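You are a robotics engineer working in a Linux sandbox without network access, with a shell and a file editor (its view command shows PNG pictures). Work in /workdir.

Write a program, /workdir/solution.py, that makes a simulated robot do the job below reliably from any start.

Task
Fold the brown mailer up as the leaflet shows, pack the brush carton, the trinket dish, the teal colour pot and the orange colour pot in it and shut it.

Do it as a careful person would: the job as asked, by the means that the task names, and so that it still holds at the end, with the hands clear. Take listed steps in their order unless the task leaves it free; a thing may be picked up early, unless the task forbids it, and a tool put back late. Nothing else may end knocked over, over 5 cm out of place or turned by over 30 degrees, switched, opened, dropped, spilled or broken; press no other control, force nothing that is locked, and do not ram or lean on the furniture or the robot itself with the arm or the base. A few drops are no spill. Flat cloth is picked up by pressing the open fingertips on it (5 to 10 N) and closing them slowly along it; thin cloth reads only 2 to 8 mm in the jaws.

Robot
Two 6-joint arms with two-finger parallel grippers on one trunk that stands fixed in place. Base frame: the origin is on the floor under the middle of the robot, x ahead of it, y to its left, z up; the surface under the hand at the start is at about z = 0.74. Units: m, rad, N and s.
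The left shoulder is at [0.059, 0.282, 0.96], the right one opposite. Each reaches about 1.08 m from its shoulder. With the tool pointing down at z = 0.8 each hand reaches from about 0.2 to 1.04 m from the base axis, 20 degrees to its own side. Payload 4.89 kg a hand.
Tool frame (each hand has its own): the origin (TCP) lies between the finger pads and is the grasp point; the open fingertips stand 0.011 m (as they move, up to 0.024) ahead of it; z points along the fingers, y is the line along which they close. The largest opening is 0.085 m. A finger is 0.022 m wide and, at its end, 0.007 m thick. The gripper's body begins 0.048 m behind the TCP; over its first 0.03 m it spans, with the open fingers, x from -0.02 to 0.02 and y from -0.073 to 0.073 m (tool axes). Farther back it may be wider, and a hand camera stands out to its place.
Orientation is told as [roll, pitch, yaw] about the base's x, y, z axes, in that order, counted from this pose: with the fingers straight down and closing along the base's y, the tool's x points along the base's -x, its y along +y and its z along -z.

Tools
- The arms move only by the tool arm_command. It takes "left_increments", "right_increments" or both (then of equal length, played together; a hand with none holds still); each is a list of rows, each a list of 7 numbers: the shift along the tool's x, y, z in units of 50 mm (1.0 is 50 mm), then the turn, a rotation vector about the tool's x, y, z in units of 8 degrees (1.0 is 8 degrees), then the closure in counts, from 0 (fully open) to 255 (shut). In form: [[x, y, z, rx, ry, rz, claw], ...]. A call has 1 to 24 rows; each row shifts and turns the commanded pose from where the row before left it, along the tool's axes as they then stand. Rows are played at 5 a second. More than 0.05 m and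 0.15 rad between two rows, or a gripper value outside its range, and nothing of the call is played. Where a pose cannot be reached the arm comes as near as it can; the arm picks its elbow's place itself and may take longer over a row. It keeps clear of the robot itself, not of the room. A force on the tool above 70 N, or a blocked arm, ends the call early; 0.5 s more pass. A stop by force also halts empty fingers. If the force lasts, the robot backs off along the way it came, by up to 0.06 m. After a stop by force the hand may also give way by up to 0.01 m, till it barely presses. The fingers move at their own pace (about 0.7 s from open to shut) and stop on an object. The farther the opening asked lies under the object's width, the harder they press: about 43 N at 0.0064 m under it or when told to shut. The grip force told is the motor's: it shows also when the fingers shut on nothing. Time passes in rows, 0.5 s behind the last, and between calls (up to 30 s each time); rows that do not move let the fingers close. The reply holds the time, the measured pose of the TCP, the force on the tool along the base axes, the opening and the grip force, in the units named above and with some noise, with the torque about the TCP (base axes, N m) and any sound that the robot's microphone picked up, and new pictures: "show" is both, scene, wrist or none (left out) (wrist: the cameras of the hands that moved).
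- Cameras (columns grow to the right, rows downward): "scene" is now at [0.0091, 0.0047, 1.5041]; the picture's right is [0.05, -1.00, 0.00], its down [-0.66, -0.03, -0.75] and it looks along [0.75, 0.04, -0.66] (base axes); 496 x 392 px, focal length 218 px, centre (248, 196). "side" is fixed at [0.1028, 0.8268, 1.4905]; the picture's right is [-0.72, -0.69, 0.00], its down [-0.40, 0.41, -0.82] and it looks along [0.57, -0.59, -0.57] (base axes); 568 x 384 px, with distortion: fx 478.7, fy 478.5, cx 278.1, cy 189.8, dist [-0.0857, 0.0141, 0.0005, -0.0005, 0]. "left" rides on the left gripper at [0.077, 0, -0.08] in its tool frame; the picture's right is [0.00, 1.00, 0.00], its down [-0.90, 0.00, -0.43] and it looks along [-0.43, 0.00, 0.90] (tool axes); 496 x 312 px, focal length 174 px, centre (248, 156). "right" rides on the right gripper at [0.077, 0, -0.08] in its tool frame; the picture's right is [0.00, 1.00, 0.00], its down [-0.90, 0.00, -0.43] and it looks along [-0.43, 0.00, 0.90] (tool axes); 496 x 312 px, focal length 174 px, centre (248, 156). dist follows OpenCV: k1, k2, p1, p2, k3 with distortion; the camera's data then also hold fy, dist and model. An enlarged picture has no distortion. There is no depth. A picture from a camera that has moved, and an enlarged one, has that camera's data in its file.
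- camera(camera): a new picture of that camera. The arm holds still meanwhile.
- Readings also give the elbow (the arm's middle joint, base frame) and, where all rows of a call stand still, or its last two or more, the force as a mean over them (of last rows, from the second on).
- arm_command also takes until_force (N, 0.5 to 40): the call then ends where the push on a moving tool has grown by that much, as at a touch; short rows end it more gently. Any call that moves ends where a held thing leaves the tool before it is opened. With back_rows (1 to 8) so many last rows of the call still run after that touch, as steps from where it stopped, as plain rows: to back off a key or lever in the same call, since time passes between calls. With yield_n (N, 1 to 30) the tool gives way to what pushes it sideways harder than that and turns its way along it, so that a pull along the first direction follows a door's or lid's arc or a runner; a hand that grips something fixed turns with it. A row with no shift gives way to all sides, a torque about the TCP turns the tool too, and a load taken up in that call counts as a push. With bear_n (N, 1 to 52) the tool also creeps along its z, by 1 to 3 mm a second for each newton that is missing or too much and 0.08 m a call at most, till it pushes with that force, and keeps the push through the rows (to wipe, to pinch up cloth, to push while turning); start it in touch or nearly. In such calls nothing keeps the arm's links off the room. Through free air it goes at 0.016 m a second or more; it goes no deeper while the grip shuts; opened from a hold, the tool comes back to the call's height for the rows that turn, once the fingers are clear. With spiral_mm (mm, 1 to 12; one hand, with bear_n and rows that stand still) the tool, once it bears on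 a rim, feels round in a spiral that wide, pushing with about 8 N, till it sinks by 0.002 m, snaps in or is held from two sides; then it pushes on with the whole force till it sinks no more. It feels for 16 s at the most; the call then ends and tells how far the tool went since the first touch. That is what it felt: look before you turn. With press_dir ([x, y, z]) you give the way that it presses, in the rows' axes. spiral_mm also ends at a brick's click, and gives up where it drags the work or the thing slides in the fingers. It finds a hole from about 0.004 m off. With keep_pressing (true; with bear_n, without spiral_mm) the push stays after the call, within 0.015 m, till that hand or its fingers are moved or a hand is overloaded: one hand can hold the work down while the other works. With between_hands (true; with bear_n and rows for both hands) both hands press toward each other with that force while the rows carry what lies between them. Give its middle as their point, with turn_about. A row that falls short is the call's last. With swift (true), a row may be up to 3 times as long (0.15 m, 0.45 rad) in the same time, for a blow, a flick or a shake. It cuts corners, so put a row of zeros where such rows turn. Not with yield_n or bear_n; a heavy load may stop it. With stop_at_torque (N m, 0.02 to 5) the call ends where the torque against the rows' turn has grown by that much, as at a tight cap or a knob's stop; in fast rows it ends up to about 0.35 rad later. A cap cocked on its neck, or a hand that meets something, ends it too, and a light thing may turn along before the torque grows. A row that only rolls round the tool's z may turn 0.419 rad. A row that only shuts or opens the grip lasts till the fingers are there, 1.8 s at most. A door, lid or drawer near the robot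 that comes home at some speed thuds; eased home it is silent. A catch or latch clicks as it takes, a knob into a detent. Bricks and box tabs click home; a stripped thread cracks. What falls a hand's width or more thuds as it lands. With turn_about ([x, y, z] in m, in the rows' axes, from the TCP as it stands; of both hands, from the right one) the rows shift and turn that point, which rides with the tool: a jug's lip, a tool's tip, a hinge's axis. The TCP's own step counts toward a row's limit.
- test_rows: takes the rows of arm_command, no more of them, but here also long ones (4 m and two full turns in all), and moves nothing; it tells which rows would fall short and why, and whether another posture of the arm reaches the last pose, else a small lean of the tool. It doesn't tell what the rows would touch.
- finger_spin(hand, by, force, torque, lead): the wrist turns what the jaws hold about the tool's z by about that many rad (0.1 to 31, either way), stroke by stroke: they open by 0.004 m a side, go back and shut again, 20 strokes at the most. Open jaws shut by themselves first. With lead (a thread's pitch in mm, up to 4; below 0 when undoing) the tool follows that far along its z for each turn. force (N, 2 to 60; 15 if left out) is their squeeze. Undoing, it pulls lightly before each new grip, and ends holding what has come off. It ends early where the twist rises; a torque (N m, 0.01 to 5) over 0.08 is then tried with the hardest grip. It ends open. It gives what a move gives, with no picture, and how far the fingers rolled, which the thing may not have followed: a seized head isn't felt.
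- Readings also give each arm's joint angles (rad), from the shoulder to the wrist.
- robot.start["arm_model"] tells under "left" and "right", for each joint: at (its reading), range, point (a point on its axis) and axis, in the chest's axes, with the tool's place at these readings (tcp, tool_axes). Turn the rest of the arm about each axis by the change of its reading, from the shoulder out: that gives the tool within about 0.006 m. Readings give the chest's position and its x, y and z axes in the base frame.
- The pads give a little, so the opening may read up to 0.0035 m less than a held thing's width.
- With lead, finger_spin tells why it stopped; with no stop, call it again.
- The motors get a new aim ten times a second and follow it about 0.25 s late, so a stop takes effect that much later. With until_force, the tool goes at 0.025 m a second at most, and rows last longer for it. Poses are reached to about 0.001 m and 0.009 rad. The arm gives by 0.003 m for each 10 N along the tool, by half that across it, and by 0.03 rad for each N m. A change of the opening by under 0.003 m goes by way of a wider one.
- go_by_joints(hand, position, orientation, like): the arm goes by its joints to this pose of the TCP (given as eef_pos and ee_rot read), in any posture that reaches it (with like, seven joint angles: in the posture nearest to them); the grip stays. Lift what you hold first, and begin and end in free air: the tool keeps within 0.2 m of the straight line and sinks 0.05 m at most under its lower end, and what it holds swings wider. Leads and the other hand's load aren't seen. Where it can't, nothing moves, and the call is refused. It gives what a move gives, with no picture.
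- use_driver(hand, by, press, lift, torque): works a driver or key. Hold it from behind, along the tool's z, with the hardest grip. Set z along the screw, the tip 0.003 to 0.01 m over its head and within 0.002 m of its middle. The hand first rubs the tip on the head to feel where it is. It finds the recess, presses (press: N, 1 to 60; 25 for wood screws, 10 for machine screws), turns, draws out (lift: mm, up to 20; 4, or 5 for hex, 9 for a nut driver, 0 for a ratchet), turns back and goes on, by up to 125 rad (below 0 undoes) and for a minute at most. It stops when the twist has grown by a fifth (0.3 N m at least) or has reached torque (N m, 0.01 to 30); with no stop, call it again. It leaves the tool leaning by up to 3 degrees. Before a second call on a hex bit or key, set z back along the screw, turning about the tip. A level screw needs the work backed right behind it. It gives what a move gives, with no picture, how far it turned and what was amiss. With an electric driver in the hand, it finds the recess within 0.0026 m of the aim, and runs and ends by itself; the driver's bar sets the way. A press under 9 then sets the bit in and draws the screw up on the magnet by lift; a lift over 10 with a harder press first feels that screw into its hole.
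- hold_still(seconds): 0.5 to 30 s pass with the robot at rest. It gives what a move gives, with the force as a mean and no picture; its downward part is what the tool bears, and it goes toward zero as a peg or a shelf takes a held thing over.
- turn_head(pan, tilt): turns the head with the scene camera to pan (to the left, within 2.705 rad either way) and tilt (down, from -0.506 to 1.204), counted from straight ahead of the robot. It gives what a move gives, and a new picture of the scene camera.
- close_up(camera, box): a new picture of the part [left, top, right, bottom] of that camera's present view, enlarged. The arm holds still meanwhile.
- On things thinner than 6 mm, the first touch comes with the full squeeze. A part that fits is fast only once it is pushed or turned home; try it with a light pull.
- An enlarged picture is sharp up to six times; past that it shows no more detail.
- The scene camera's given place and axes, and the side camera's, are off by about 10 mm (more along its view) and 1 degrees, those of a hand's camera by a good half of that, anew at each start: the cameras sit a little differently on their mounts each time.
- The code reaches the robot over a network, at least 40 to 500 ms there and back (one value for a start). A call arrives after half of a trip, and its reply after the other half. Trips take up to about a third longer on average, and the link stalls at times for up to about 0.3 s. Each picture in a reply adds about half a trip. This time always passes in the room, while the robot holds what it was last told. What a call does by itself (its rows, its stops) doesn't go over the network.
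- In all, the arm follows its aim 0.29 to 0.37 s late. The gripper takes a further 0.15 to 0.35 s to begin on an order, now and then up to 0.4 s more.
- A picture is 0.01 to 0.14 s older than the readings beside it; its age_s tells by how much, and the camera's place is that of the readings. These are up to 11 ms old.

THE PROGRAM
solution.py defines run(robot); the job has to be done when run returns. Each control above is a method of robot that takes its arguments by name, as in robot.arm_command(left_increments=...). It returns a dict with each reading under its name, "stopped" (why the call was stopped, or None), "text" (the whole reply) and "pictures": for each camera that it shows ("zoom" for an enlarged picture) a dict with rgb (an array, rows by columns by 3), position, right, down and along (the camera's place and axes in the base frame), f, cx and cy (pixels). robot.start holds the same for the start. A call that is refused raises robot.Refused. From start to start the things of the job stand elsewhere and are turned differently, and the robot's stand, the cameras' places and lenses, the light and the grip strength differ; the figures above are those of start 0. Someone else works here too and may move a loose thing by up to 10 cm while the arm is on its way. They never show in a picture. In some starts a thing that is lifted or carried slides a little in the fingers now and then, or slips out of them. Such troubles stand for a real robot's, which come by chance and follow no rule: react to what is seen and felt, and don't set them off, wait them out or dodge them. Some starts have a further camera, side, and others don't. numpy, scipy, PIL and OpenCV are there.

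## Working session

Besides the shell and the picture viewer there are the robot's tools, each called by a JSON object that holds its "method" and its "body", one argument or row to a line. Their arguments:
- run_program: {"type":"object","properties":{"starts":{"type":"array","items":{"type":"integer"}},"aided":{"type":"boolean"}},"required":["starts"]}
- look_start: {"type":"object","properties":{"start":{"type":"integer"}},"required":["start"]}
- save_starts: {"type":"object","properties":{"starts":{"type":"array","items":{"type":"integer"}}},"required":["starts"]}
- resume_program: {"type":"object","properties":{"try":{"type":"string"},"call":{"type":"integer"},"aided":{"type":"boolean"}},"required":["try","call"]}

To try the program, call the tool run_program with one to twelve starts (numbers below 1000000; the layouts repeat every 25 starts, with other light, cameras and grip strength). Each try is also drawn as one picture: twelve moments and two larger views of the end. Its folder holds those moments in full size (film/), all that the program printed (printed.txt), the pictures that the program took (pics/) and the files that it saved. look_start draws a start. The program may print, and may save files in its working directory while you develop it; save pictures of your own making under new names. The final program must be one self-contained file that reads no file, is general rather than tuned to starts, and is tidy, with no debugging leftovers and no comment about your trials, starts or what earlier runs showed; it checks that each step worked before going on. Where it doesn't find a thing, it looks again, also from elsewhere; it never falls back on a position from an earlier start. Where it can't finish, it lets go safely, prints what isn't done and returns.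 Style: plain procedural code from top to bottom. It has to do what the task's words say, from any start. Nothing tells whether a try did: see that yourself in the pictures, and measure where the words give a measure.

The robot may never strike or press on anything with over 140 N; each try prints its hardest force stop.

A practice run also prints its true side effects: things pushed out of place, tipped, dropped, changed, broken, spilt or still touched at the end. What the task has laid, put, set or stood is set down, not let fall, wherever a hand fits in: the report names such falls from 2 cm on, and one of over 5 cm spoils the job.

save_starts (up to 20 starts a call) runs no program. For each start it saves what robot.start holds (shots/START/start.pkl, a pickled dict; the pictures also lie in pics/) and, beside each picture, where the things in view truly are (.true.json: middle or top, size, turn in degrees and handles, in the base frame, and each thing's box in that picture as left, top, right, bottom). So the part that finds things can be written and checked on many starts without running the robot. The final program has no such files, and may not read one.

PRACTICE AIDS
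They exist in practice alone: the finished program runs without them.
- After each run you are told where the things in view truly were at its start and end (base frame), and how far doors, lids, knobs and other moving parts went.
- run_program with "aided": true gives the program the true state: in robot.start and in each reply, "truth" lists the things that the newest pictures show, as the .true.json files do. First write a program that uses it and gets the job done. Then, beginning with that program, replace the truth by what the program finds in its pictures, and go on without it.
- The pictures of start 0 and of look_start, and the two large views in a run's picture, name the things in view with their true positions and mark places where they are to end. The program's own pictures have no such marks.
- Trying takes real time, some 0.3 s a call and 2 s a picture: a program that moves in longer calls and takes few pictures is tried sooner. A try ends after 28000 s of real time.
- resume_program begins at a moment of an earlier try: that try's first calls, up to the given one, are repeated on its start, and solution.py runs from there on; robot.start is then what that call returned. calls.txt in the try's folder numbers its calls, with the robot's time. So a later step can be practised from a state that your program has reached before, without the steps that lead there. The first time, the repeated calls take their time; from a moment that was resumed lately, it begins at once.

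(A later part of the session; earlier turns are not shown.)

View /workdir/runs/095_start20/film.png

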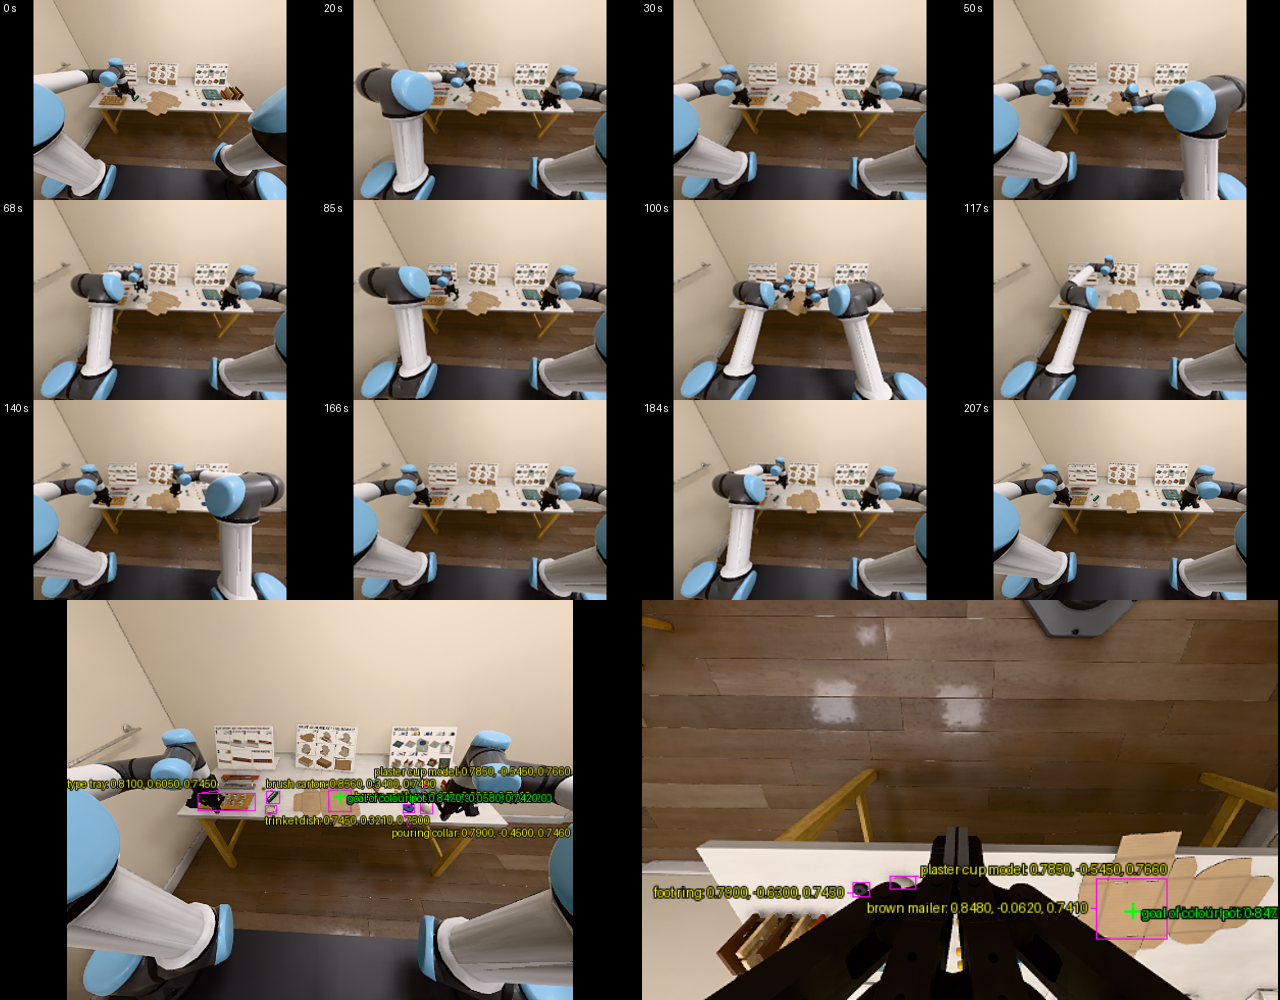

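View /workdir/runs/095_start21/film.png

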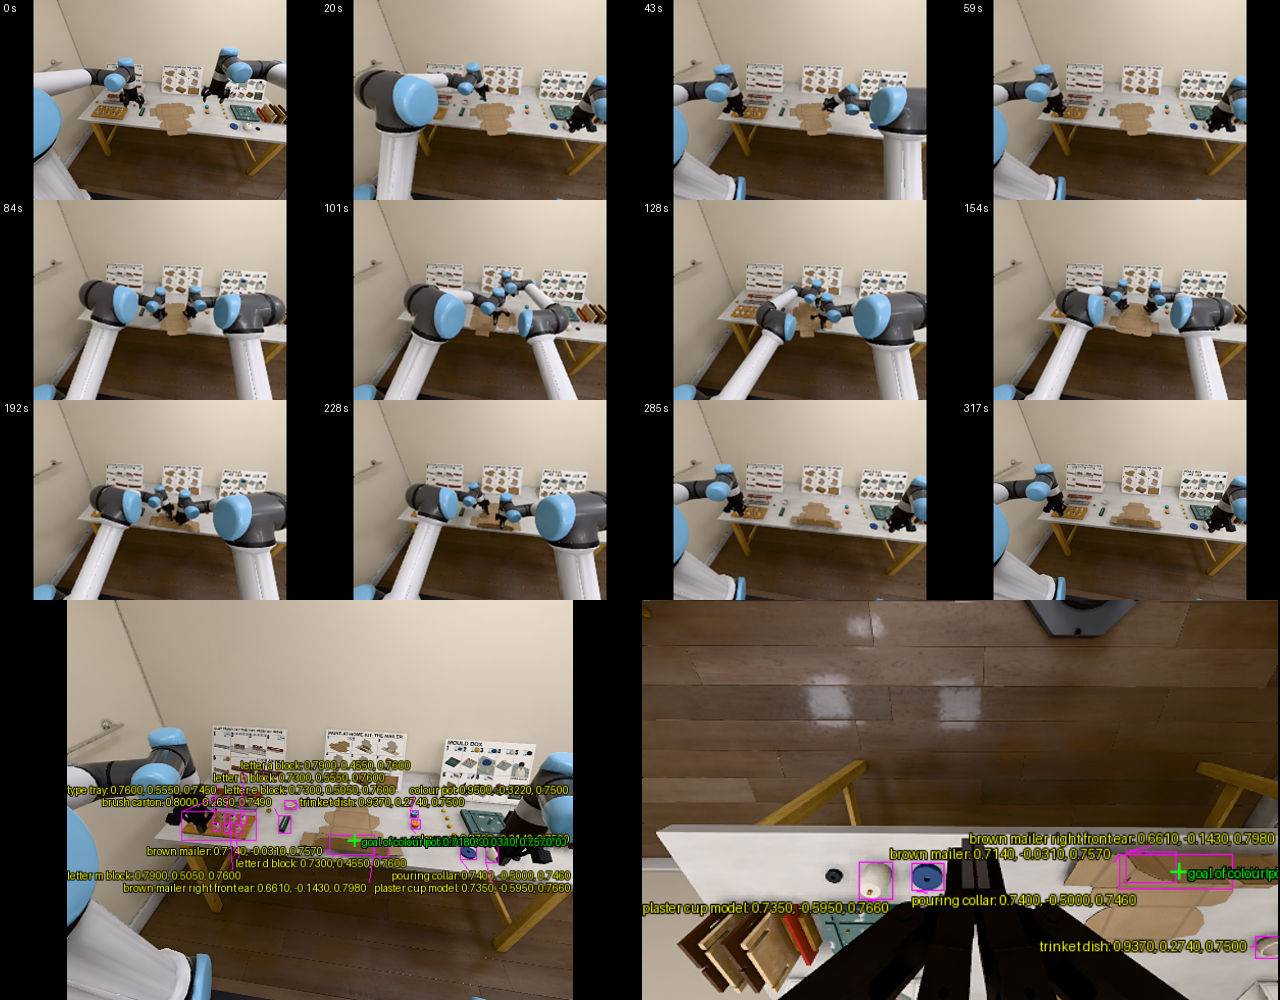

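```bash
cd /workdir && cat dev/p1.py dev/p3.py
```

```text
"""Folds a flat mailer into a box, packs four things in it and shuts it.

Lengths are in mm and angles in degrees. A pose is (TCP position, tool axes, jaw opening).
The mailer's own frame has its origin in the middle of the base panel, v pointing to the lid
and u to the side. In a hand's poses u counts toward that hand's own side, and so do azimuths:
0 is outward, 90 toward the lid, -90 toward the front wall, 180 inward.
"""
import re

import cv2
import numpy as np
from scipy import ndimage
from scipy.spatial import cKDTree
from scipy.spatial.transform import Rotation

HANDS = ("left", "right")
SIDE = {"left": 1, "right": -1}
OTHER = {"left": "right", "right": "left"}
X, Y, Z = np.eye(3)
FINGERS_DOWN = np.diag([-1.0, 1.0, -1.0])
TABLE_Z = 740.0
OPEN = 85.0

state = {}


class Trouble(Exception):
    """A step did not work."""


def expect(condition, complaint):
    if not condition:
        raise Trouble(complaint)


# ---------------------------------------------------------------- geometry

def turn(axis, angle):
    return Rotation.from_rotvec(np.asarray(axis, float) * np.radians(angle)).as_matrix()


def unit(angle):
    return np.array([np.cos(np.radians(angle)), np.sin(np.radians(angle))])


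def level(angle):
    return np.append(unit(angle), 0.0)


def bearing(vector):
    return np.degrees(np.arctan2(vector[1], vector[0]))


def distance(one, other):
    """How far two places lie apart on the table."""
    return np.linalg.norm(one[:2] - other[:2])


def wrap(angle, period=360):
    return (angle + period / 2) % period - period / 2


def tip_length(opening):
    """How far the fingertips stand ahead of the TCP."""
    return np.interp(opening, [0, 21, 42, 64, 85], [23.9, 23.5, 21.5, 17.5, 10.8])


def hand_axes(camera, lean=0, toward=0):
    """Fingers down, the hand's camera on the bearing 'camera', the wrist leaning to the bearing 'toward'."""
    return turn(level(toward + 90), lean) @ turn(Z, camera + 180) @ FINGERS_DOWN


def lean_and_yaw(axes):
    """A hand's orientation as the rotation vector of its lean, with its yaw in the third place."""
    lean = np.cross(Z, -axes[:, 2])
    lean *= np.arctan2(np.linalg.norm(lean), -axes[2, 2]) / (np.linalg.norm(lean) + 1e-12)
    upright = Rotation.from_rotvec(-lean).as_matrix() @ axes
    return np.degrees(lean) + Z * bearing(-upright[:, 0])


def axes_from(angles):
    return Rotation.from_rotvec(np.radians(angles * (1, 1, 0))).as_matrix() @ turn(Z, angles[2]) @ FINGERS_DOWN


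def tip_pose(point, axes, opening=0.0, offset=(0, 0, 0)):
    """The pose that has the middle of the fingertips, plus an offset in tool axes, at a point."""
    return point - axes @ (np.asarray(offset, float) + Z * tip_length(opening)), axes, opening


def raised(pose, height):
    return pose[0] + Z * height, pose[1], pose[2]


def backed(pose, length):
    return pose[0] - pose[1][:, 2] * length, pose[1], pose[2]


def opened(pose, opening):
    return pose[0], pose[1], opening


def swung(centre, radius, angle):
    return np.add(centre, radius * unit(angle))


def box_point(u, v, z=0.0):
    x, y, heading = state["box"]
    return np.array([x, y, TABLE_Z + z]) + v * level(heading) + u * level(heading + 90)


def in_box_frame(place):
    """(u, v) of a place on the table."""
    offset, heading = place[:2] - state["box"][:2], state["box"][2]
    return np.array([offset @ unit(heading + 90), offset @ unit(heading)])


def is_in_box(place):
    return (abs(in_box_frame(place)) < (90, 58)).all()


def box_bearing(hand, azimuth):
    return state["box"][2] + SIDE[hand] * (90 - azimuth)


def at(hand, u, v, z, camera=0, lean=0, toward=0, opening=0.0, offset=(0, 0, 0)):
    """A fingertip pose in the mailer's frame, mirrored for the right hand."""
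    axes = hand_axes(box_bearing(hand, camera), lean, box_bearing(hand, toward))
    return tip_pose(box_point(SIDE[hand] * u, v, z), axes, opening, offset)


def spare_reach(hand, pose):
    """How much farther the arm could stretch at a pose."""
    wrist = pose[0] - 242 * pose[1][:, 2] - state["shoulders"][hand]
    elbow_axis = level(bearing(wrist) + 90 + SIDE[hand] * np.degrees(np.arcsin(136 / np.hypot(*wrist[:2]))))
    link = np.cross(elbow_axis, pose[1][:, 2])
    return 814 - np.linalg.norm(np.cross(elbow_axis, wrist + 100 * link / np.linalg.norm(link)))


def within_reach(hand, point, camera):
    """The most upright axes with which a hand's fingertips reach a point; it leans toward its shoulder."""
    options = [hand_axes(camera, lean, bearing(state["shoulders"][hand] - point)) for lean in range(46)]
    return next((axes for axes in options if spare_reach(hand, tip_pose(point, axes)) > 12), options[-1])


def tip_extent(axes, direction):
    """How far the shut fingertips stand out from their middle in a direction."""
    return 11 * abs(direction @ axes[:, 0]) + 7 * abs(direction @ axes[:, 1])


def ready(hand):
    """Beside the box and clear of its flaps, with the camera seeing it from the side."""
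    return at(hand, 230, -25, 150, -90, 10, 0)


def viewpoint(target, length, camera, lean, toward):
    """The pose from which a hand's camera sees a point clear of the fingers."""
    axes = hand_axes(camera, lean, toward)
    sight = axes @ turn(Y, -14) @ Z
    return target - sight * length - axes @ np.array([77.0, 0, -80]), axes, 0.0


def aside(hand):
    return tip_pose(np.array([500.0, SIDE[hand] * 430.0, TABLE_Z + 230]), FINGERS_DOWN)


# ---------------------------------------------------------------- motion

def note(reply):
    state["reply"] = reply
    state["clicks"] += sum(line.count("click") for line in reply["text"].split("\n") if line.startswith("heard"))
    return reply


def wait(seconds=0.5):
    note(state["robot"].hold_still(seconds=seconds))


def measured(hand):
    reply = state["reply"]
    axes = Rotation.from_euler("xyz", reply[hand + "_ee_rot"]).as_matrix() @ FINGERS_DOWN
    return np.array(reply[hand + "_eef_pos"]) * 1000, axes, reply[hand + "_width"] * 1000


def jaws(hand):
    return measured(hand)[2]


def force(hand):
    reply = state["reply"]
    return np.array(reply.get(hand + "_mean force", reply[hand + "_wrist_force"]))


def check_aim(hand):
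    """The arm's aim is known only from its readings: each one without a load improves the estimate."""
    if np.linalg.norm(force(hand)) > 2.5:
        return
    state["readings"][hand] += 1
    share = 1 / min(state["readings"][hand], 20)
    (position, axes, opening), now = aim(hand), measured(hand)
    twist = Rotation.from_matrix(axes.T @ now[1]).as_rotvec()
    state["aim"][hand] = position + share * (now[0] - position), axes @ Rotation.from_rotvec(share * twist).as_matrix(), opening


def rows_along(start, poses):
    rows = []
    for before, after in zip([start] + poses, poses):
        shift = before[1].T @ (after[0] - before[0]) / 50
        twist = Rotation.from_matrix(before[1].T @ after[1]).as_rotvec() / np.radians(8)
        rows.append([float(n) for n in (*shift, *twist, np.clip(255 * (1 - after[2] / OPEN), 0, 255))])
    return rows


def in_steps(ways, step, twist):
    """Cuts the hands' lists of poses into equally many steps, each short enough for a row.

    A hand turns the way that does not take its camera round the far side, where its last joint ends.
    """
    now = dict(state["aim"])
    steps = {hand: [] for hand in ways}
    for k in range(max(map(len, ways.values()))):
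        goal = {hand: way[min(k, len(way) - 1)] for hand, way in ways.items()}
        shift = {hand: goal[hand][0] - now[hand][0] for hand in ways}
        swing = {hand: lean_and_yaw(goal[hand][1]) - lean_and_yaw(now[hand][1]) for hand in ways}
        count = max(max(np.linalg.norm(shift[hand]) / step, (np.hypot(*swing[hand][:2]) + abs(swing[hand][2])) / twist) for hand in ways)
        count = max(1, int(np.ceil(count - 1e-6)))
        for hand in ways:
            steps[hand] += [(now[hand][0] + shift[hand] * part, axes_from(lean_and_yaw(now[hand][1]) + swing[hand] * part), goal[hand][2])
                            for part in np.arange(1, count + 1) / count]
        now = goal
    return steps


def reset_aim(hand):
    state["aim"][hand] = opened(measured(hand), aim(hand)[2])
    state["readings"][hand] = 1


def move_both(ways, step=40, twist=8.4):
    """Takes the hands through their lists of poses, past any that they nearly reach. After a stop each takes up its aim again."""
    if state["pressing"] in ways:
        let_up(state["pressing"])
    free = [hand for hand in HANDS if hand != state["pressing"]]
    steps = in_steps(ways, step, twist)
    stops = 0
    while any(steps.values()):
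        rows = {hand + "_increments": rows_along(aim(hand), poses[:24]) for hand, poses in steps.items()}
        reply = note(state["robot"].arm_command(**rows))
        short = [hand for hand in steps if f"{hand} hand out of reach" in reply["text"]]
        shortfalls = re.findall(r"row (\d+):.*?short by ([\d.]+) m and ([\d.]+) rad", reply["text"])
        last_rows = re.findall(r"row (\d+)", reply["stopped"] or "") + [row for row, _, _ in shortfalls]
        played = min(map(int, last_rows), default=24)
        for hand, poses in steps.items():
            state["aim"][hand], steps[hand] = poses[:played][-1], poses[played:]
        remaining = {hand: [aim(hand)] + steps.get(hand, []) for hand in free}
        for hand in free if reply["stopped"] else short:
            reset_aim(hand)
        expect(sum(float(far) < 0.02 and float(angle) < 0.1 for _, far, angle in shortfalls) >= len(short), "a pose is out of reach")
        if reply["stopped"]:
            stops += 1
            expect("held thing left" in reply["stopped"], reply["stopped"])
            expect(stops < 5 and not state["carried"], "what the hand held has slipped out")
            steps = in_steps(remaining, step + 1, 8.5)
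        elif short:
            steps = in_steps(steps, step + 1, 8.5)
        elif not any(steps.values()):
            for hand in steps:
                check_aim(hand)


def move(hand, *poses, step=40, twist=8.4):
    move_both({hand: list(poses)}, step, twist)


def aim(hand):
    return state["aim"][hand]


def hold_down(hand):
    """Presses straight down. The push lasts, also through stops of the other hand, until this hand is moved."""
    rows = {hand + "_increments": rows_along(aim(hand), [aim(hand)] * 8)}
    note(state["robot"].arm_command(**rows, bear_n=26, press_dir=(aim(hand)[1].T @ -Z).tolist(), keep_pressing=True))
    state["pressing"] = hand
    expect(force(hand)[2] > 10 and not state["reply"]["stopped"], "the mailer is not held down")


def let_up(hand):
    """Ends a lasting push, under which the arm's aim has sunk by an unknown length."""
    state["pressing"] = None
    move(hand, raised(aim(hand), 35))
    reset_aim(hand)


def set_jaws(hand, opening):
    move(hand, opened(aim(hand), opening))


def rest(*hands):
    move_both({hand: [ready(hand)] for hand in hands})


def step_aside():
    move_both({hand: [aside(hand)] for hand in HANDS})


# ---------------------------------------------------------------- keeping track

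def table_views():
    return [look_closely((540, y - 200, TABLE_Z), (1120, y + 200, TABLE_Z)) for y in (330, 0, -330)]


def mailer_views():
    corners = np.concatenate(panel_outlines(state["box"], state["folds"]))
    return [look_closely(corners.min(axis=0) - (25, 25, 0), corners.max(axis=0) + 25)] + [look(hand) for hand in HANDS]


def observe(expected=None):
    """Brings the model of the mailer up to date, measuring the panels whose expected angles are given. Gives how far it has moved."""
    loose, last = list(expected or {}), state["box"]
    folds = {**state["folds"], **(expected or {})}
    fits = []
    for search in (False, True):
        state["box"], state["folds"] = last, dict(folds)
        if search:
            spot_mailer(table_views(), last[2] + np.arange(-60, 61, 4))
        views = mailer_views()
        if loose:
            fit_mailer(views, loose, (12, 6))
            swing_panels(views, loose)
        fits.append((fit_mailer(views, loose), state["box"], state["folds"]))
        if fits[0][0] > 0.6:
            break
    share, *found = max(fits, key=lambda fit: fit[0])
    state["box"], state["folds"] = found if share > 0.4 else (last, folds)
    expect(share > 0.4, "the mailer cannot be made out")
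    return np.linalg.norm((*(state["box"] - last)[:2], 2 * wrap(state["box"][2] - last[2])))


def search_table():
    """Pictures of the table: from the head and then, for as long as more are asked for, from the hands."""
    step_aside()
    yield table_views()
    for hand, y in (("left", 0), ("left", 330), ("right", -330), ("right", 0)):
        move(hand, viewpoint(np.array([830, y, TABLE_Z]), 420, 180, 25, 180))
        wait()
        view = look(hand)
        move(hand, aside(hand))
        yield [view]


def calibrate():
    """Finds the blank and, from its outline as seen from many sides, how the three cameras sit on their mounts."""
    step_aside()
    state["mounts"] = {camera: np.zeros(6) for camera in state["mounts"]}
    views = table_views()
    state["edge"] = table_edge(views)
    expect(spot_mailer(views, range(-180, 180, 5)) > 0.75
           or any(spot_mailer(others, range(-180, 180, 5)) > 0.75 for others in search_table()), "no flat mailer is in sight")
    fit_mailer(views, reaches=(20, 12, 6))
    for hand in HANDS:
        side = SIDE[hand]
        for length, camera, lean, toward in ((380, 180, 15, 180), (240, 180 + side * 55, 35, side * 110),
                                               (330, side * 90, 20, side * 130), (300, side * 35, 35, side * 160)):
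            move(hand, viewpoint(box_point(0, 60), length, camera, lean, toward))
            wait()
            views.append(look(hand))
        move(hand, aside(hand))
    share = fit_mailer(views, reaches=(30, 20, 12, 6, 3, 2), calibrate=("scene",) + HANDS)
    expect(share > 0.5 and observe() < 5, "the pictures of the blank do not agree")
    state["edge"] = table_edge(views[:3])


def survey(names):
    """Brings the items' places up to date. Gives the names of those that are not in sight."""
    missing = list(names)
    for views in search_table():
        places = {name: spot_item(name, views, (state["edge"], -560), (1090, 560)) for name in missing}
        state["items"].update({name: place for name, place in places.items() if place is not None})
        missing = [name for name, place in places.items() if place is None]
        if not missing:
            break
    return missing


# ---------------------------------------------------------------- picking and placing

def standing(height):
    """Where the mailer rises above a height."""
    points = mark_places(state["box"], state["folds"])[0]
    return points[points[:, 2] > TABLE_Z + height, :2]


def obstacles(name):
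    others = [footprint(other, place) for other, place in state["items"].items() if other != name]
    return cKDTree(np.concatenate([state["clutter"], standing(15), *others]))


def finger_room(name, place, camera, others):
    """How far the open fingers stay from other things when they stand on either side of an item."""
    across = ITEMS[name]["size"][1] / 2 + 14
    corners = [place[:2] + along * unit(camera) + side * across * unit(camera + 90) for along in (-11, 0, 11) for side in (-1, 1)]
    return others.query(corners)[0].min() - 4


def body_room(pose, flaps):
    """How far the gripper's body and its camera stay from the standing flaps."""
    parts = pose[0] + np.array([(0, -35, -60), (0, 35, -60), (0, 0, -130), (70, 0, -90)]) @ pose[1].T
    return np.linalg.norm(flaps[:, None] - parts[:, :2], axis=-1).min(initial=100) - 35


def lane(hand, pose):
    """A pose shifted outward, if need be, to where the hand passes the box and its wings."""
    return pose[0] + Y * SIDE[hand] * max(0, 255 - SIDE[hand] * (pose[0][1] - state["home"][1])), pose[1], pose[2]


def grip_pose(name, point, axes, up=Z):
    """The pose that holds an item which has the middle of its underside at a point."""
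    return tip_pose(point + up * PACKING[name]["grip"], axes, ITEMS[name]["size"][1])


def choose_grip(name, place, for_packing):
    """The best pose to pick an item up in, or None. For packing the hand must lean as it will need to in the box."""
    hand, pitch = PACKING[name]["hand"], PACKING[name]["pitch"]
    point, others, flaps = np.append(place[:2], TABLE_Z), obstacles(name), standing(62)
    length, width, _ = ITEMS[name]["size"]
    options = []
    for camera in np.arange(60, 301, 15) if length == width else (place[2] + np.array([0, 180])) % 360:
        axes = hand_axes(camera, pitch, camera) if for_packing else within_reach(hand, point + Z * 125, camera)
        pose = grip_pose(name, point, axes)
        room = min(finger_room(name, place, camera, others) + (0 if for_packing else 15), body_room(pose, flaps))
        if 35 < camera < 325 and room > 3 and spare_reach(hand, raised(pose, 110)) > 6:
            options.append((min(room, 15 if for_packing else 30) - 60 * abs(axes[2, 1]) - abs(camera - 180) / 30, pose))
    return max(options, key=lambda option: option[0], default=(0, None))[1]


def look_down(name, over):
    """An item's place as seen from just above it, or from elsewhere if glare hides it."""
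    hand, last = PACKING[name]["hand"], state["items"][name]
    for shift in ((0, 0, 0), (0, 0, 60), (-70, 0, 60), (0, SIDE[hand] * 70, 60)):
        move(hand, (over[0] + shift, *over[1:]))
        place = spot_item(name, [look(hand)], last[:2] - 110, last[:2] + 110)
        if place is not None:
            if any(shift[:2]):
                move(hand, raised(over, 60))
            return place
    raise Trouble(f"the {name} is not where it was")


def pick(name, for_packing):
    """Picks an item up; close beside something low, it takes a higher grip. Gives the pose in which it was gripped."""
    hand, width = PACKING[name]["hand"], ITEMS[name]["size"][1]
    narrowest = min(ITEMS[name]["size"]) if name in state["slipped"] else width
    for glance in range(6):
        last = state["items"][name]
        grip = choose_grip(name, last, for_packing)
        expect(grip is not None, f"the {name} cannot be gripped where it is")
        high = opened(raised(grip, 110), width + 20)
        if glance == 0:
            move(hand, lane(hand, high), high)
        place = state["items"][name] = look_down(name, raised(high, -60))
        twist = wrap(place[2] - last[2], 180)
        if distance(place, last) > 5 or abs(twist) > 6:
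            continue

        tight = finger_room(name, place, bearing(grip[1][:, 0]), obstacles(name)) < 0
        grip = grip_pose(name, np.append(place[:2], TABLE_Z + 4 * tight), turn(Z, twist) @ grip[1])
        grip = opened(grip, width + (9 if tight else 20))
        move(hand, raised(grip, 22), grip, step=12)
        if force(hand)[2] < 6:
            set_jaws(hand, narrowest - 8)
            if narrowest - 4.5 < jaws(hand) < width + 4.5:
                state["carried"] = name, aim(hand)
                return aim(hand)
            set_jaws(hand, grip[2])
        move(hand, raised(grip, 50))
    raise Trouble(f"the fingers keep missing the {name}")


def carry(hand, *poses):
    """Takes what the hand holds low over the table, round the box, to the first pose and on through the others."""
    poses = [opened(pose, aim(hand)[2]) for pose in poses]
    lifted = raised(aim(hand), 35)
    move(hand, lifted, lane(hand, lifted), *poses, step=25)


def put_down(name, pose):
    hand = PACKING[name]["hand"]
    pose = opened(pose, aim(hand)[2])
    move(hand, raised(pose, 12), step=20)
    move(hand, pose, step=4)
    expect(jaws(hand) > pose[2] + 2, f"the {name} has slipped out")
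    state["carried"] = None
    set_jaws(hand, jaws(hand) + 9)
    move(hand, raised(aim(hand), 25), step=15)


# ---------------------------------------------------------------- making room

def take_stock():
    """Finds the things on the table and the box's home: at the near edge, its lid away from the robot, clear of the clutter."""
    missing = survey(ITEMS)
    expect(not missing, "not in sight: " + ", ".join(missing))
    observe()
    state["clutter"] = clutter(table_views())
    x = state["edge"] + 62
    beside = state["clutter"][state["clutter"][:, 0] < x + 290, 1]
    y = max(range(-40, 41, 10), key=lambda y: abs(beside - y).min(initial=380) - abs(y) / 2)
    state["home"] = np.array([x, y, 0.0])


def course():
    """The places that the blank passes on its way home: straight to where there is room to turn, then round."""
    x, y, _ = state["home"]
    heading = wrap(state["box"][2])
    turning = [(x + np.interp(abs(angle), [0, 45, 76, 92], [50, 60, 60, 78]), np.interp(abs(angle), [20, 70], [y, 0]), angle)
               for angle in np.linspace(heading, 0, 2 + int(abs(heading) / 3))]
    middles = np.concatenate([np.linspace((*box_point(0, 50)[:2], heading), turning[0], 8), turning[1:]])
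    return [np.append(middle[:2] - 50 * unit(middle[2]), middle[2]) for middle in middles]


def needed_ground():
    """Points that the blank sweeps over on its way home, or that the hands need for folding it there."""
    x, y, _ = state["home"]
    swept = [mark_places(box, state["folds"])[0][:, :2] for box in course()]
    worked = [plane((x - 70, y - side), (x + depth, y + side + 1), 10, 0)[..., :2].reshape(-1, 2) for side, depth in ((250, 31), (200, 171))]
    return cKDTree(np.concatenate(swept + worked))


def free_places(name):
    """The places from which an item can be packed later, the roomy ones first and of those the nearest."""
    here, others, ground = state["items"][name], obstacles(name), needed_ground()
    xs = np.arange(state["edge"] + ITEMS[name]["size"][0] / 2 + 20, 980, 10)
    places = [np.array([x, SIDE[PACKING[name]["hand"]] * y, 0]) for x in xs for y in range(180, 480, 10)]
    for margin in (32, 24):
        for place in sorted(places, key=lambda place: distance(place, here)):
            outline = footprint(name, place)
            if (ground.query(outline)[0].min() > margin and others.query(outline)[0].min() > margin
                    and finger_room(name, place, 180, others) > 8 and choose_grip(name, place + (12, 0, 0), True) is not None):
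                yield place


def park(name):
    """Moves an item to a free place; a long one is laid straight."""
    hand, (length, width, _) = PACKING[name]["hand"], ITEMS[name]["size"]
    grip = pick(name, False)
    spin = turn(Z, -lean_and_yaw(grip[1])[2] if length > width else 0)
    offset = spin @ (grip[0] - np.append(state["items"][name][:2], 0))
    downs = ((np.append(place[:2], 1) + offset, spin @ grip[1], grip[2]) for place in free_places(name))
    down = next((pose for pose in downs if spare_reach(hand, raised(pose, 115)) > 10), None)
    expect(down is not None, f"there is no free place for the {name}")
    carry(hand, lane(hand, raised(down, 35)), raised(down, 35))
    put_down(name, down)
    move(hand, raised(aim(hand), 90))


def clear_away(name):
    """Parks an item. A long one, which can be gripped only one way, is first rid of a close neighbour."""
    outline = cKDTree(footprint(name, state["items"][name]))
    close = [other for other, place in state["items"].items()
             if other != name and outline.query(footprint(other, place))[0].min() < 20 and choose_grip(other, place, False) is not None]
    park(min([name] + close, key=lambda item: ITEMS[item]["size"][0] - ITEMS[item]["size"][1]))


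def make_room():
    """Parks the items that are in the way or cannot be packed from where they lie."""
    for _ in range(8):
        survey(state["items"])
        observe()
        ground = needed_ground()
        awkward = [name for name, place in state["items"].items()
                   if ground.query(footprint(name, place))[0].min() < 16 or choose_grip(name, place, True) is None]
        if not awkward:
            return
        clear_away(awkward[0])
    raise Trouble("the table cannot be cleared")


def in_notch(hand, box, crossed, height):
    """A fingertip in the notch between a back ear and a wing. It is never aimed below the table top beyond its edge."""
    point = box[:2] + 120 * unit(box[2]) + 122 * unit(box[2] + SIDE[hand] * (-90 if crossed else 90))
    point = np.append(point, TABLE_Z + max(height, np.interp(point[0] - state["edge"], [-5, 10], [1, -3])))
    axes = within_reach(hand, point, box[2] + (0 if crossed else 180))
    return tip_pose(point + Z * tip_extent(axes, Z), axes)


def is_home(depth=10, side=20, angle=6):
    error = state["box"] - state["home"]
    return abs(error[0]) < depth and abs(error[1]) < side and abs(wrap(error[2])) < angle


def bring_home():
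    """Steers the flat blank over the table with a fingertip in each of its notches; half way round, the hands change over."""
    def steer(boxes, height, step=40, outward=0):
        move_both({hand: [in_notch(hand, box + Y * SIDE[hand] * outward, crossed, height) for box in boxes] for hand in HANDS}, step)

    hops = (80, 130), (45, 30), (30, 0)
    for _ in range(7):
        if is_home():
            return
        crossed = abs(wrap(state["box"][2])) > 86
        for height, outward in hops:
            steer([state["box"]], height, outward=outward)
        boxes = [state["box"]]
        if observe() < 5:
            boxes = [box for box in course() if abs(box[2]) > 76 or not crossed]
            steer(boxes[:1], 10, step=10)
            steer(boxes[:1], -3, step=3)
            steer(boxes, -3, step=10)
            state["box"] = boxes[-1]
        for height, outward in hops[::-1]:
            steer(boxes[-1:], height, outward=outward)
        observe()
    raise Trouble("the blank does not follow the fingers")
```

```bash
cd /workdir && cat dev/p2.py
```

```text
# ---------------------------------------------------------------- pictures

def as_view(picture, camera):
    """A picture with its camera's data, its colours scaled so that the bare table top is white."""
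    view = {"camera": camera, "rgb": picture["rgb"].astype(np.float32) + 1, "position": np.array(picture["position"]) * 1000,
            "axes": np.stack([picture["right"], picture["down"], picture["along"]], axis=1),
            "f": picture["f"], "centre": np.array([picture["cx"], picture["cy"]])}
    view["rgb"] /= table_colour(view)
    return view


def table_colour(view):
    pixels = project(view, plane((660, -400), (1060, 400), 8, 0))
    bare = colours_at({"rgb": view["rgb"] * (1 - cover(view, panel_outlines(state["box"], state["folds"])))[..., None]}, pixels)
    bare = bare[bare[..., 2] > 0.5 * np.percentile(view["rgb"][..., 2], 99)]
    if len(bare) < 20:
        bare = view["rgb"].reshape(-1, 3)
    return np.median(bare[bare[:, 2] >= np.percentile(bare[:, 2], 60)], axis=0)


def look(camera):
    """A new picture. A hand's camera is placed by the arm's readings, which are finer than the picture's own data."""
    view = as_view(state["robot"].camera(camera=camera)["pictures"][camera], camera)
    if camera in HANDS:
        position, axes, _ = measured(camera)
        offset, tilt = state["seats"].setdefault(camera, (axes.T @ (view["position"] - position), axes.T @ view["axes"]))
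        view.update(position=position + axes @ offset, axes=axes @ tilt)
    return view


def look_closely(low, high):
    """An enlarged picture from the head of the space between two corners."""
    corners = np.array([[x, y, z] for x in (low[0], high[0]) for y in (low[1], high[1]) for z in (low[2], high[2])])
    whole = state["head view"]
    pixels = np.clip(project(whole, corners), 0, whole["rgb"].shape[1::-1])
    box = [int(n) for n in (*pixels.min(axis=0), *pixels.max(axis=0))]
    return as_view(state["robot"].close_up(camera="scene", box=box)["pictures"]["zoom"], "scene")


def camera_pose(view):
    """Where the camera is, with the error of its mount taken out."""
    mount = state["mounts"][view["camera"]]
    return view["position"] + view["axes"] @ mount[:3], view["axes"] @ Rotation.from_rotvec(np.radians(mount[3:])).as_matrix()


def project(view, points):
    position, axes = camera_pose(view)
    local = (points - position) @ axes
    return view["centre"] + view["f"] * local[..., :2] / np.maximum(local[..., 2:], 1)


def cast(view, points, height):
    """Where points appear, seen from a camera, on the level plane at a height."""
    position = camera_pose(view)[0]
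    return (position + (points - position) * (TABLE_Z + height - position[2]) / (points[..., 2:] - position[2]))[..., :2]


def colours_at(view, pixels):
    """Black outside the picture."""
    return cv2.remap(view["rgb"], (pixels - 0.5).astype(np.float32), None, cv2.INTER_LINEAR)


def plane(low, high, pitch, height):
    xs, ys = np.arange(low[0], high[0], pitch), np.arange(low[1], high[1], pitch)
    return np.stack(np.meshgrid(xs, ys, [TABLE_Z + height], indexing="ij"), axis=-1)[:, :, 0]


def from_above(views, points):
    """The colours at a grid of points, each from the picture that has it nearest to its middle."""
    image, best = np.zeros(points.shape, np.float32), np.zeros(points.shape[:2])
    for view in views:
        pixels = project(view, points)
        margin = np.minimum(pixels, view["rgb"].shape[1::-1] - pixels).min(axis=-1) - 1
        better = margin > best
        image[better], best[better] = colours_at(view, pixels)[better], margin[better]
    return image


def tones(rgb):
    """Brightness, warmth (red over blue) and greenness (green over the other two)."""
    red, green, blue = np.moveaxis(np.log(rgb + 0.02), -1, 0)
    return rgb.mean(axis=-1), red - blue, green - (red + blue) / 2


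def is_card(rgb):
    bright, warm, green = tones(rgb)
    return (bright > 0.15) & (warm > 0.25) & (warm < 1.8) & (abs(green - np.interp(warm, [0.5, 1.8], [0.06, 0.49])) < 0.12)


def is_table(rgb):
    bright, warm, green = tones(rgb)
    return (bright > 0.35) & (abs(warm) < 0.2) & (abs(green) < 0.07)


# ---------------------------------------------------------------- the mailer's shape

def rectangle(u0, u1, v0, v1):
    return [(u0, v0), (u1, v0), (u1, v1), (u0, v1)]


def arc(centre, radius, first, last):
    return [tuple(centre + radius * unit(angle)) for angle in np.linspace(first, last, 6)]


def cut_pattern():
    """Each panel of the flat blank: the panel it hangs on, a point and the axis of that crease, its outline."""
    panels = {
        "base": (None, (0, 0), X, rectangle(-90.8, 90.8, -56, 56)),
        "front wall": ("base", (0, -56), -X, rectangle(-88.3, 88.3, -109.8, -56)),
        "back wall": ("base", (0, 56), X, rectangle(-88.3, 88.3, 56, 110.4)),
        "lid": ("back wall", (0, 110.4), X, rectangle(-82.2, 82.2, 110.4, 219.8)),
        "tuck flap": ("lid", (0, 219.8), X, [(-78, 219.8), (78, 219.8)] + arc((60, 249), 18, 0, 90) + arc((-60, 249), 18, 90, 180))}
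    ear = np.array([(88.3, 57.3), (136, 57.3), (140.8, 62), (140.8, 92.5), (116, 106.3), (88.3, 108.3)])
    wing = [(82.2, 112), (91, 114), (98.5, 118), (106.5, 125), (118.4, 140), (128.5, 158), (128.5, 198.5), (82.2, 214.5)]
    inner = [(149.4, 53.8), (201.8, 50.2), (201.8, 40), (203.5, 40), (203.5, 20), (201.8, 20)]
    for hand in HANDS:
        for name, parent, crease, outline in (
                ("front ear", "front wall", 88.3, ear * (1, -1)),
                ("back ear", "back wall", 88.3, ear),
                ("wing", "lid", 82.2, wing),
                ("outer wall", "base", 90.8, rectangle(90.8, 144.9, -56.8, 56.8)),
                ("wall top", hand + " outer wall", 144.9, rectangle(144.9, 149.4, -55, 55)),
                ("inner wall", hand + " wall top", 149.4, inner + [(u, -v) for u, v in inner[::-1]])):
            panels[f"{hand} {name}"] = parent, (SIDE[hand] * crease, 0), -SIDE[hand] * Y, np.array(outline) * (SIDE[hand], 1)
    return panels


def edge_marks(outline):
    """Points along an outline, each with the direction of its edge and the way out of the panel."""
    marks = []
    for start, end in zip(outline, np.roll(outline, -1, axis=0)):
        length = np.linalg.norm(end - start)
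        along = (end - start) / length
        out = np.array([along[1], -along[0]])
        out *= np.sign(out @ (start - outline.mean(axis=0)))
        count = int(length / 5)
        marks += [(start + along * length * (k + 1) / (count + 1), along, out) for k in range(count)]
    return np.array(marks).reshape(-1, 3, 2)


PANELS = cut_pattern()
MARKS = {name: edge_marks(np.array(panel[3], float)) for name, panel in PANELS.items()}


def panel_frames(box, folds):
    """For each panel the origin and the two axes that carry the flat pattern's (u, v) to the card's middle layer."""
    frames = {None: (np.zeros(3), np.eye(3))}
    for name, (parent, point, axis, _) in PANELS.items():
        origin, axes = frames[parent]
        hinge, fold = np.append(point, 0), turn(axis, folds.get(name, 0))
        frames[name] = origin + axes @ (hinge - fold @ hinge), axes @ fold
    place = np.stack([level(box[2] + 90), level(box[2]), Z])
    middle = np.array([box[0], box[1], TABLE_Z + 1])
    return {name: (middle + frames[name][0] @ place, frames[name][1].T[:2] @ place) for name in PANELS}


def panel_outlines(box, folds):
    return [origin + np.array(PANELS[name][3]) @ axes for name, (origin, axes) in panel_frames(box, folds).items()]


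def mark_places(box, folds):
    frames = panel_frames(box, folds)
    marks = np.concatenate([MARKS[name] @ axes + np.outer([1, 0, 0], origin) for name, (origin, axes) in frames.items()])
    return marks[:, 0], marks[:, 1], marks[:, 2]


def cover(view, outlines):
    """The pixels of a picture that some panels fill."""
    covered = np.zeros(view["rgb"].shape[:2], np.uint8)
    for outline in outlines:
        cv2.fillPoly(covered, [np.int32(np.clip(project(view, outline) - 0.5, -1e4, 1e4) * 16)], 1, shift=4)
    return covered


def match_edges(view, reach):
    """Finds, up to 'reach' mm from where the model has them, the edges of the card against the table.

    Gives the marks that were found, where they lie in the picture, the edges' normals there and how many were not hidden.
    """
    points, along, out = mark_places(state["box"], state["folds"])
    sight = points - camera_pose(view)[0]
    across = np.cross(along, sight)
    across /= np.linalg.norm(across, axis=1, keepdims=True)
    across *= np.sign((across * out).sum(axis=1, keepdims=True))
    half_thickness = abs((across * np.cross(along, out)).sum(axis=1))
    pixels = project(view, points)
    normals = (project(view, points + along) - pixels)[:, ::-1] * (1, -1)
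    normals /= np.linalg.norm(normals, axis=1, keepdims=True) + 1e-9
    scale = ((project(view, points + across) - pixels) * normals).sum(axis=1)
    normals *= np.sign(scale)[:, None]
    scale = abs(scale)

    size = np.array(view["rgb"].shape[1::-1])
    covered = cover(view, panel_outlines(state["box"], state["folds"]))
    sought = ((pixels > 6) & (pixels < size - 6)).all(axis=1) & (cast(view, points, 0)[:, 0] > state["edge"])
    for offset in (2.5, 4.5, 7):
        probes = np.clip(pixels + offset * normals, 0, size - 1).astype(int)
        sought &= covered[probes[:, 1], probes[:, 0]] == 0
    marks = np.flatnonzero(sought)
    if len(marks) == 0:
        return marks, pixels[marks], normals[marks], 0

    pixels, normals, scale, half_thickness = pixels[marks], normals[marks], scale[marks], half_thickness[marks]
    span = np.ceil(min(reach * scale.max(), 60)) + 5
    offsets = np.arange(-span, span + 0.1, 0.5)
    lines = (pixels + (half_thickness * scale)[:, None] * normals)[:, None] + offsets[:, None] * normals[:, None]
    rgb = sum(colours_at(view, lines + aside * normals[:, None, ::-1] * (1, -1)) for aside in (-1, 0, 1)) / 3
    paleness = rgb[..., 2] - 0.35 * (rgb[..., 0] + rgb[..., 1])
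    rise = ndimage.gaussian_filter1d(paleness, 2, axis=1, order=1)
    likely = np.roll(is_card(rgb), 7, axis=1) & np.roll(is_table(rgb), -7, axis=1) & (rise > 0.008)
    likely &= (rise >= np.roll(rise, 1, axis=1)) & (rise >= np.roll(rise, -1, axis=1))
    likely &= abs(offsets) <= np.minimum(reach * scale + 1, span - 4)[:, None]
    peak = np.where(likely, rise / (1 + (offsets / span) ** 2 * 4), 0).argmax(axis=1)
    found = np.flatnonzero(likely.any(axis=1))
    before, top, after = (rise[found, peak[found] + k] for k in (-1, 0, 1))
    shift = offsets[peak[found]] + 0.25 * (before - after) / (before - 2 * top + after - 1e-9)
    beside = rgb[:, len(offsets) // 2 + np.array([-7, 7])]
    in_sight = (is_card(beside) | is_table(beside)).all(axis=1) | likely.any(axis=1)
    return marks[found], pixels[found] + shift[:, None] * normals[found], normals[found], in_sight.sum()


def fit_mailer(views, loose=(), reaches=(12, 6, 3, 2), calibrate=()):
    """Fits the mailer's place, the angles of its loose panels and the named cameras' mounts to the pictures.

    Gives the share of the expected edge that was found where the fitted model has it.
    """
    def adopt(numbers):
        state["box"] = numbers[:3]
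        state["folds"].update(zip(loose, numbers[3:]))
        state["mounts"].update(zip(calibrate, numbers[3 + len(loose):].reshape(-1, 6)))

    def edge_errors():
        points = mark_places(state["box"], state["folds"])[0]
        return np.concatenate([((project(view, points[marks]) - pixels) * normals).sum(axis=1)
                               for view, (marks, pixels, normals, _) in zip(views, matches)])

    def misfit(numbers):
        adopt(numbers)
        return np.concatenate([edge_errors() * weights, (numbers - expected) / spread])

    known = [*state["box"], *(state["folds"].get(name, 0) for name in loose)]
    numbers = np.concatenate([known, *(state["mounts"][camera] for camera in calibrate)])
    expected = np.concatenate([known, np.zeros(6 * len(calibrate))])
    spread = np.array([20, 20, 8] + [10] * len(loose) + [5, 5, 7, 0.6, 0.6, 0.6] * len(calibrate))
    for reach in reaches:
        matches = [match_edges(view, reach) for view in views]
        for _ in range(3):
            weights = 1 / np.sqrt(1 + (edge_errors() / (reach / 4)) ** 2)
            errors = misfit(numbers)
            slopes = np.stack([misfit(numbers + nudge) - errors for nudge in np.diag(spread) * 1e-3], axis=1) * 1e3
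            numbers = numbers - spread * np.linalg.lstsq(slopes, errors, rcond=None)[0]
            adopt(numbers)
    return (abs(edge_errors()) < 1.5).sum() / max(60, sum(match[3] for match in matches))


def swing_panels(views, names):
    """Sets each named panel to the angle at which the model covers most card and least table, the nearest where that is unclear."""
    top = [np.array([(x, y, TABLE_Z) for x, y in rectangle(state["edge"] + 3, 1060, -450, 450)])]
    evidence = [is_card(view["rgb"]) * cover(view, top).astype(np.float32) - is_table(view["rgb"]) for view in views]
    for name in names:
        angles = np.arange(-30, 150, 6)
        scores = -3.0 * abs(angles - state["folds"][name])
        for k, angle in enumerate(angles):
            outlines = panel_outlines(state["box"], {**state["folds"], name: angle})
            scores[k] += sum((cover(view, outlines) * card).sum() for view, card in zip(views, evidence))
        state["folds"][name] = angles[scores.argmax()]


def spot_mailer(views, headings):
    """Takes the mailer's rough place from the patch of card colour on the table. Gives how well that fits (0 to 1)."""
    points = plane((100, -850), (1550, 850), 5, 1)
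    card = np.float32(is_card(from_above(views, points)) - 0.5) * (points[..., 0] > state["edge"])
    best, last = -np.inf, state["box"][:2]
    for heading in headings:
        shape = np.zeros((161, 161), np.float32)
        for outline in panel_outlines((*last, heading), state["folds"]):
            cv2.fillPoly(shape, [np.int32(((cast(views[0], outline, 1) - last)[:, ::-1] / 5 + 80) * 16)], 1, shift=4)
        _, score, _, (column, row) = cv2.minMaxLoc(cv2.matchTemplate(card, shape, cv2.TM_CCORR) / shape.sum())
        if score > best:
            best, state["box"] = score, np.append(points[row + 80, column + 80, :2], heading)
    return best + 0.5


# ---------------------------------------------------------------- the things on the table

RED, BLUE = 0, 2
ITEMS = {
    "teal pot": {"size": (37, 37, 21), "hsv": ((168, 0.3, 0.15), (205, 1, 9)), "rim": (16.2, 21, RED)},
    "orange pot": {"size": (37, 37, 21), "hsv": ((12, 0.56, 0.3), (33, 1, 9)), "rim": (16.2, 21, BLUE)},
    "brush carton": {"size": (95, 28, 18), "hsv": ((65, 0.16, 0.07), (168, 1, 9))},
    "trinket dish": {"size": (58, 58, 20), "hsv": ((0, 0.11, 0.5), (40, 0.36, 9)), "rim": (26.3, 18, RED)}}


def footprint(name, place):
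    """Points round an item's outline on the table. A place is (x, y, bearing of the item's length)."""
    length, width, _ = ITEMS[name]["size"]
    if length == width:
        outline = np.array([unit(angle) for angle in range(0, 360, 20)])
    else:
        outline = np.array([(along, across) for along in np.linspace(-1, 1, 9) for across in (-1, 1)])
    return place[:2] + outline * (length / 2, width / 2) @ np.array([unit(place[2]), unit(place[2] + 90)])


def silhouette(name, place, view, height):
    """The outline that an item has in a picture, cast on the level plane at a height."""
    outline = footprint(name, place)
    corners = np.concatenate([np.c_[outline, np.full(len(outline), TABLE_Z + z)] for z in (0, ITEMS[name]["size"][2])])
    return cv2.convexHull(np.float32(cast(view, corners, height)))


def patch_measures(hull):
    """The middle, the long direction and the two sides of a convex outline."""
    moments = cv2.moments(hull)
    _, sides, angle = cv2.minAreaRect(hull)
    return np.array([moments["m10"] / moments["m00"], moments["m01"] / moments["m00"], angle + 90 * (sides[1] > sides[0])]), np.sort(sides)


def colour_patches(name, views, low, high, tolerance):
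    """The places of the patches that have an item's colour and about its size, the best first."""
    item = ITEMS[name]
    height = item["size"][2] / 2
    points = plane(low, high, 1, height)
    mask = cv2.inRange(cv2.cvtColor(from_above(views, points), cv2.COLOR_RGB2HSV), *np.array(item["hsv"], float))
    mask = cv2.morphologyEx(mask, cv2.MORPH_CLOSE, np.ones((5, 5), np.uint8))
    mask = cv2.morphologyEx(mask, cv2.MORPH_OPEN, np.ones((3, 3), np.uint8))
    found = []
    for contour in cv2.findContours(mask, cv2.RETR_EXTERNAL, cv2.CHAIN_APPROX_SIMPLE)[0]:
        hull = cv2.convexHull(np.float32(contour[..., ::-1] + points[0, 0, :2]))
        if cv2.contourArea(hull) > 200:
            place, sides = patch_measures(hull)
            seen_at, expected = patch_measures(silhouette(name, place, views[0], height))
            place[:2] -= seen_at[:2] - place[:2]
            found.append((abs(sides + 1 - expected).max(), place))
    return [place for misfit, place in sorted(found, key=lambda patch: patch[0]) if misfit < tolerance]


def bright_ring(rim, views, low, high, pitch, contrast):
    """The middle of the clearest thin bright ring with a rim's radius and height, and how much of it shows (0 to 1)."""
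    radius, height, channel = rim
    points = plane(np.subtract(low, radius + 5), np.add(high, radius + 5), pitch, height)
    image = cv2.GaussianBlur(np.log(from_above(views, points)[..., channel] + 0.1), None, 0.7 / pitch)
    votes = np.zeros_like(image)
    for angle in range(0, 360, 12):
        inner, ring, outer = (cv2.warpAffine(image, np.c_[np.eye(2), -unit(angle)[::-1] * (radius + step) / pitch], image.shape[::-1])
                              for step in (-3.5, 0, 3.5))
        votes += np.tanh((2 * ring - inner - outer - abs(inner - outer) / 3) / contrast) / 30
    border = int((radius + 5) / pitch)
    _, score, _, (column, row) = cv2.minMaxLoc(votes[border:-border, border:-border])
    return points[row + border, column + border, :2], score


def spot_item(name, views, low, high):
    """An item's place between two corners, or None. A round one that has slipped may lie any way up and show no bright rim."""
    item = ITEMS[name]
    if "rim" not in item:
        return next(iter(colour_patches(name, views, low, high, 12)), None)
    areas = [(low, high)]
    vivid = name != "trinket dish"
    if vivid:
        areas = [(place[:2] - 16, place[:2] + 16) for place in colour_patches(name, views, low, high, 28)]
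    middle, score = max((bright_ring(item["rim"], views, *area, 1, 0.12) for area in areas), key=lambda ring: ring[1], default=(0, 0))
    if score > (0.5 if vivid else 0.68):
        return np.append(bright_ring(item["rim"], views, middle - 3, middle + 3, 0.25, 0.6)[0], 0)
    if name in state["slipped"]:
        places = [place for place in colour_patches(name, views, low, high, 20) if vivid or not is_in_box(place)]
        return next((place * (1, 1, 0) for place in places if distance(place, state["slipped"][name]) < 220), None)
    return None


def stray_patches(view, places):
    """The middles of the patches in the open box that are neither card nor one of the items with known places."""
    def filled(outline):
        return cv2.fillPoly(np.zeros(points.shape[:2], np.uint8), [np.int32((outline - points[0, 0, :2])[:, ::-1])], 1)

    points = plane(state["box"][:2] - 140, state["box"][:2] + 140, 1, 20)
    rgb = from_above([view], points)
    stray = filled(cast(view, np.array([box_point(u, v, 54) for u, v in rectangle(-82, 82, -54, 54)]), 20))
    stray &= ~is_card(rgb) & ((tones(rgb)[0] > 0.3) | (tones(rgb)[1] < 0.25))
    for name, place in places.items():
        stray &= 1 - cv2.dilate(filled(silhouette(name, place, view, 20)[:, 0]), np.ones((5, 5), np.uint8))
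    stray = cv2.morphologyEx(cv2.morphologyEx(stray, cv2.MORPH_CLOSE, np.ones((3, 3), np.uint8)), cv2.MORPH_OPEN, np.ones((11, 11), np.uint8))
    contours = cv2.findContours(stray, cv2.RETR_EXTERNAL, cv2.CHAIN_APPROX_SIMPLE)[0]
    return [patch_measures(cv2.convexHull(np.float32(contour[..., ::-1] + points[0, 0, :2])))[0]
            for contour in contours if cv2.contourArea(contour) > 350]


def table_edge(views):
    """The x of the table's near edge."""
    points = plane((450, -350), (800, 350), 2, 0)
    bright = np.percentile(from_above(views, points)[..., 2], 75, axis=1)
    return points[np.argmax(bright > 0.8 * bright.max()), 0, 0]


def clutter(views):
    """Points on the table that are taken by other things than the mailer and its items."""
    points = plane((state["edge"] + 10, -600), (1140, 600), 3, 0)
    taken = np.ones(points.shape[:2], bool)
    for view in views:
        rgb = from_above([view], points)
        bright = np.log(rgb.mean(axis=-1) + 0.02)
        taken &= ~is_table(rgb) | (ndimage.maximum_filter(bright, 3) - ndimage.minimum_filter(bright, 3) > 0.17)
    known = np.zeros(taken.shape, np.uint8)
    outlines = [cast(views[0], outline, 0) for outline in panel_outlines(state["box"], state["folds"])]
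    for outline in outlines + [silhouette(name, place, views[0], 0)[:, 0] for name, place in state["items"].items()]:
        cv2.fillPoly(known, [np.int32((outline - points[0, 0, :2])[:, ::-1] / 3 + 0.5)], 1)
    taken &= ~ndimage.binary_dilation(known, iterations=4)
    return points[ndimage.binary_opening(taken, np.ones((3, 3)))][:, :2]
```

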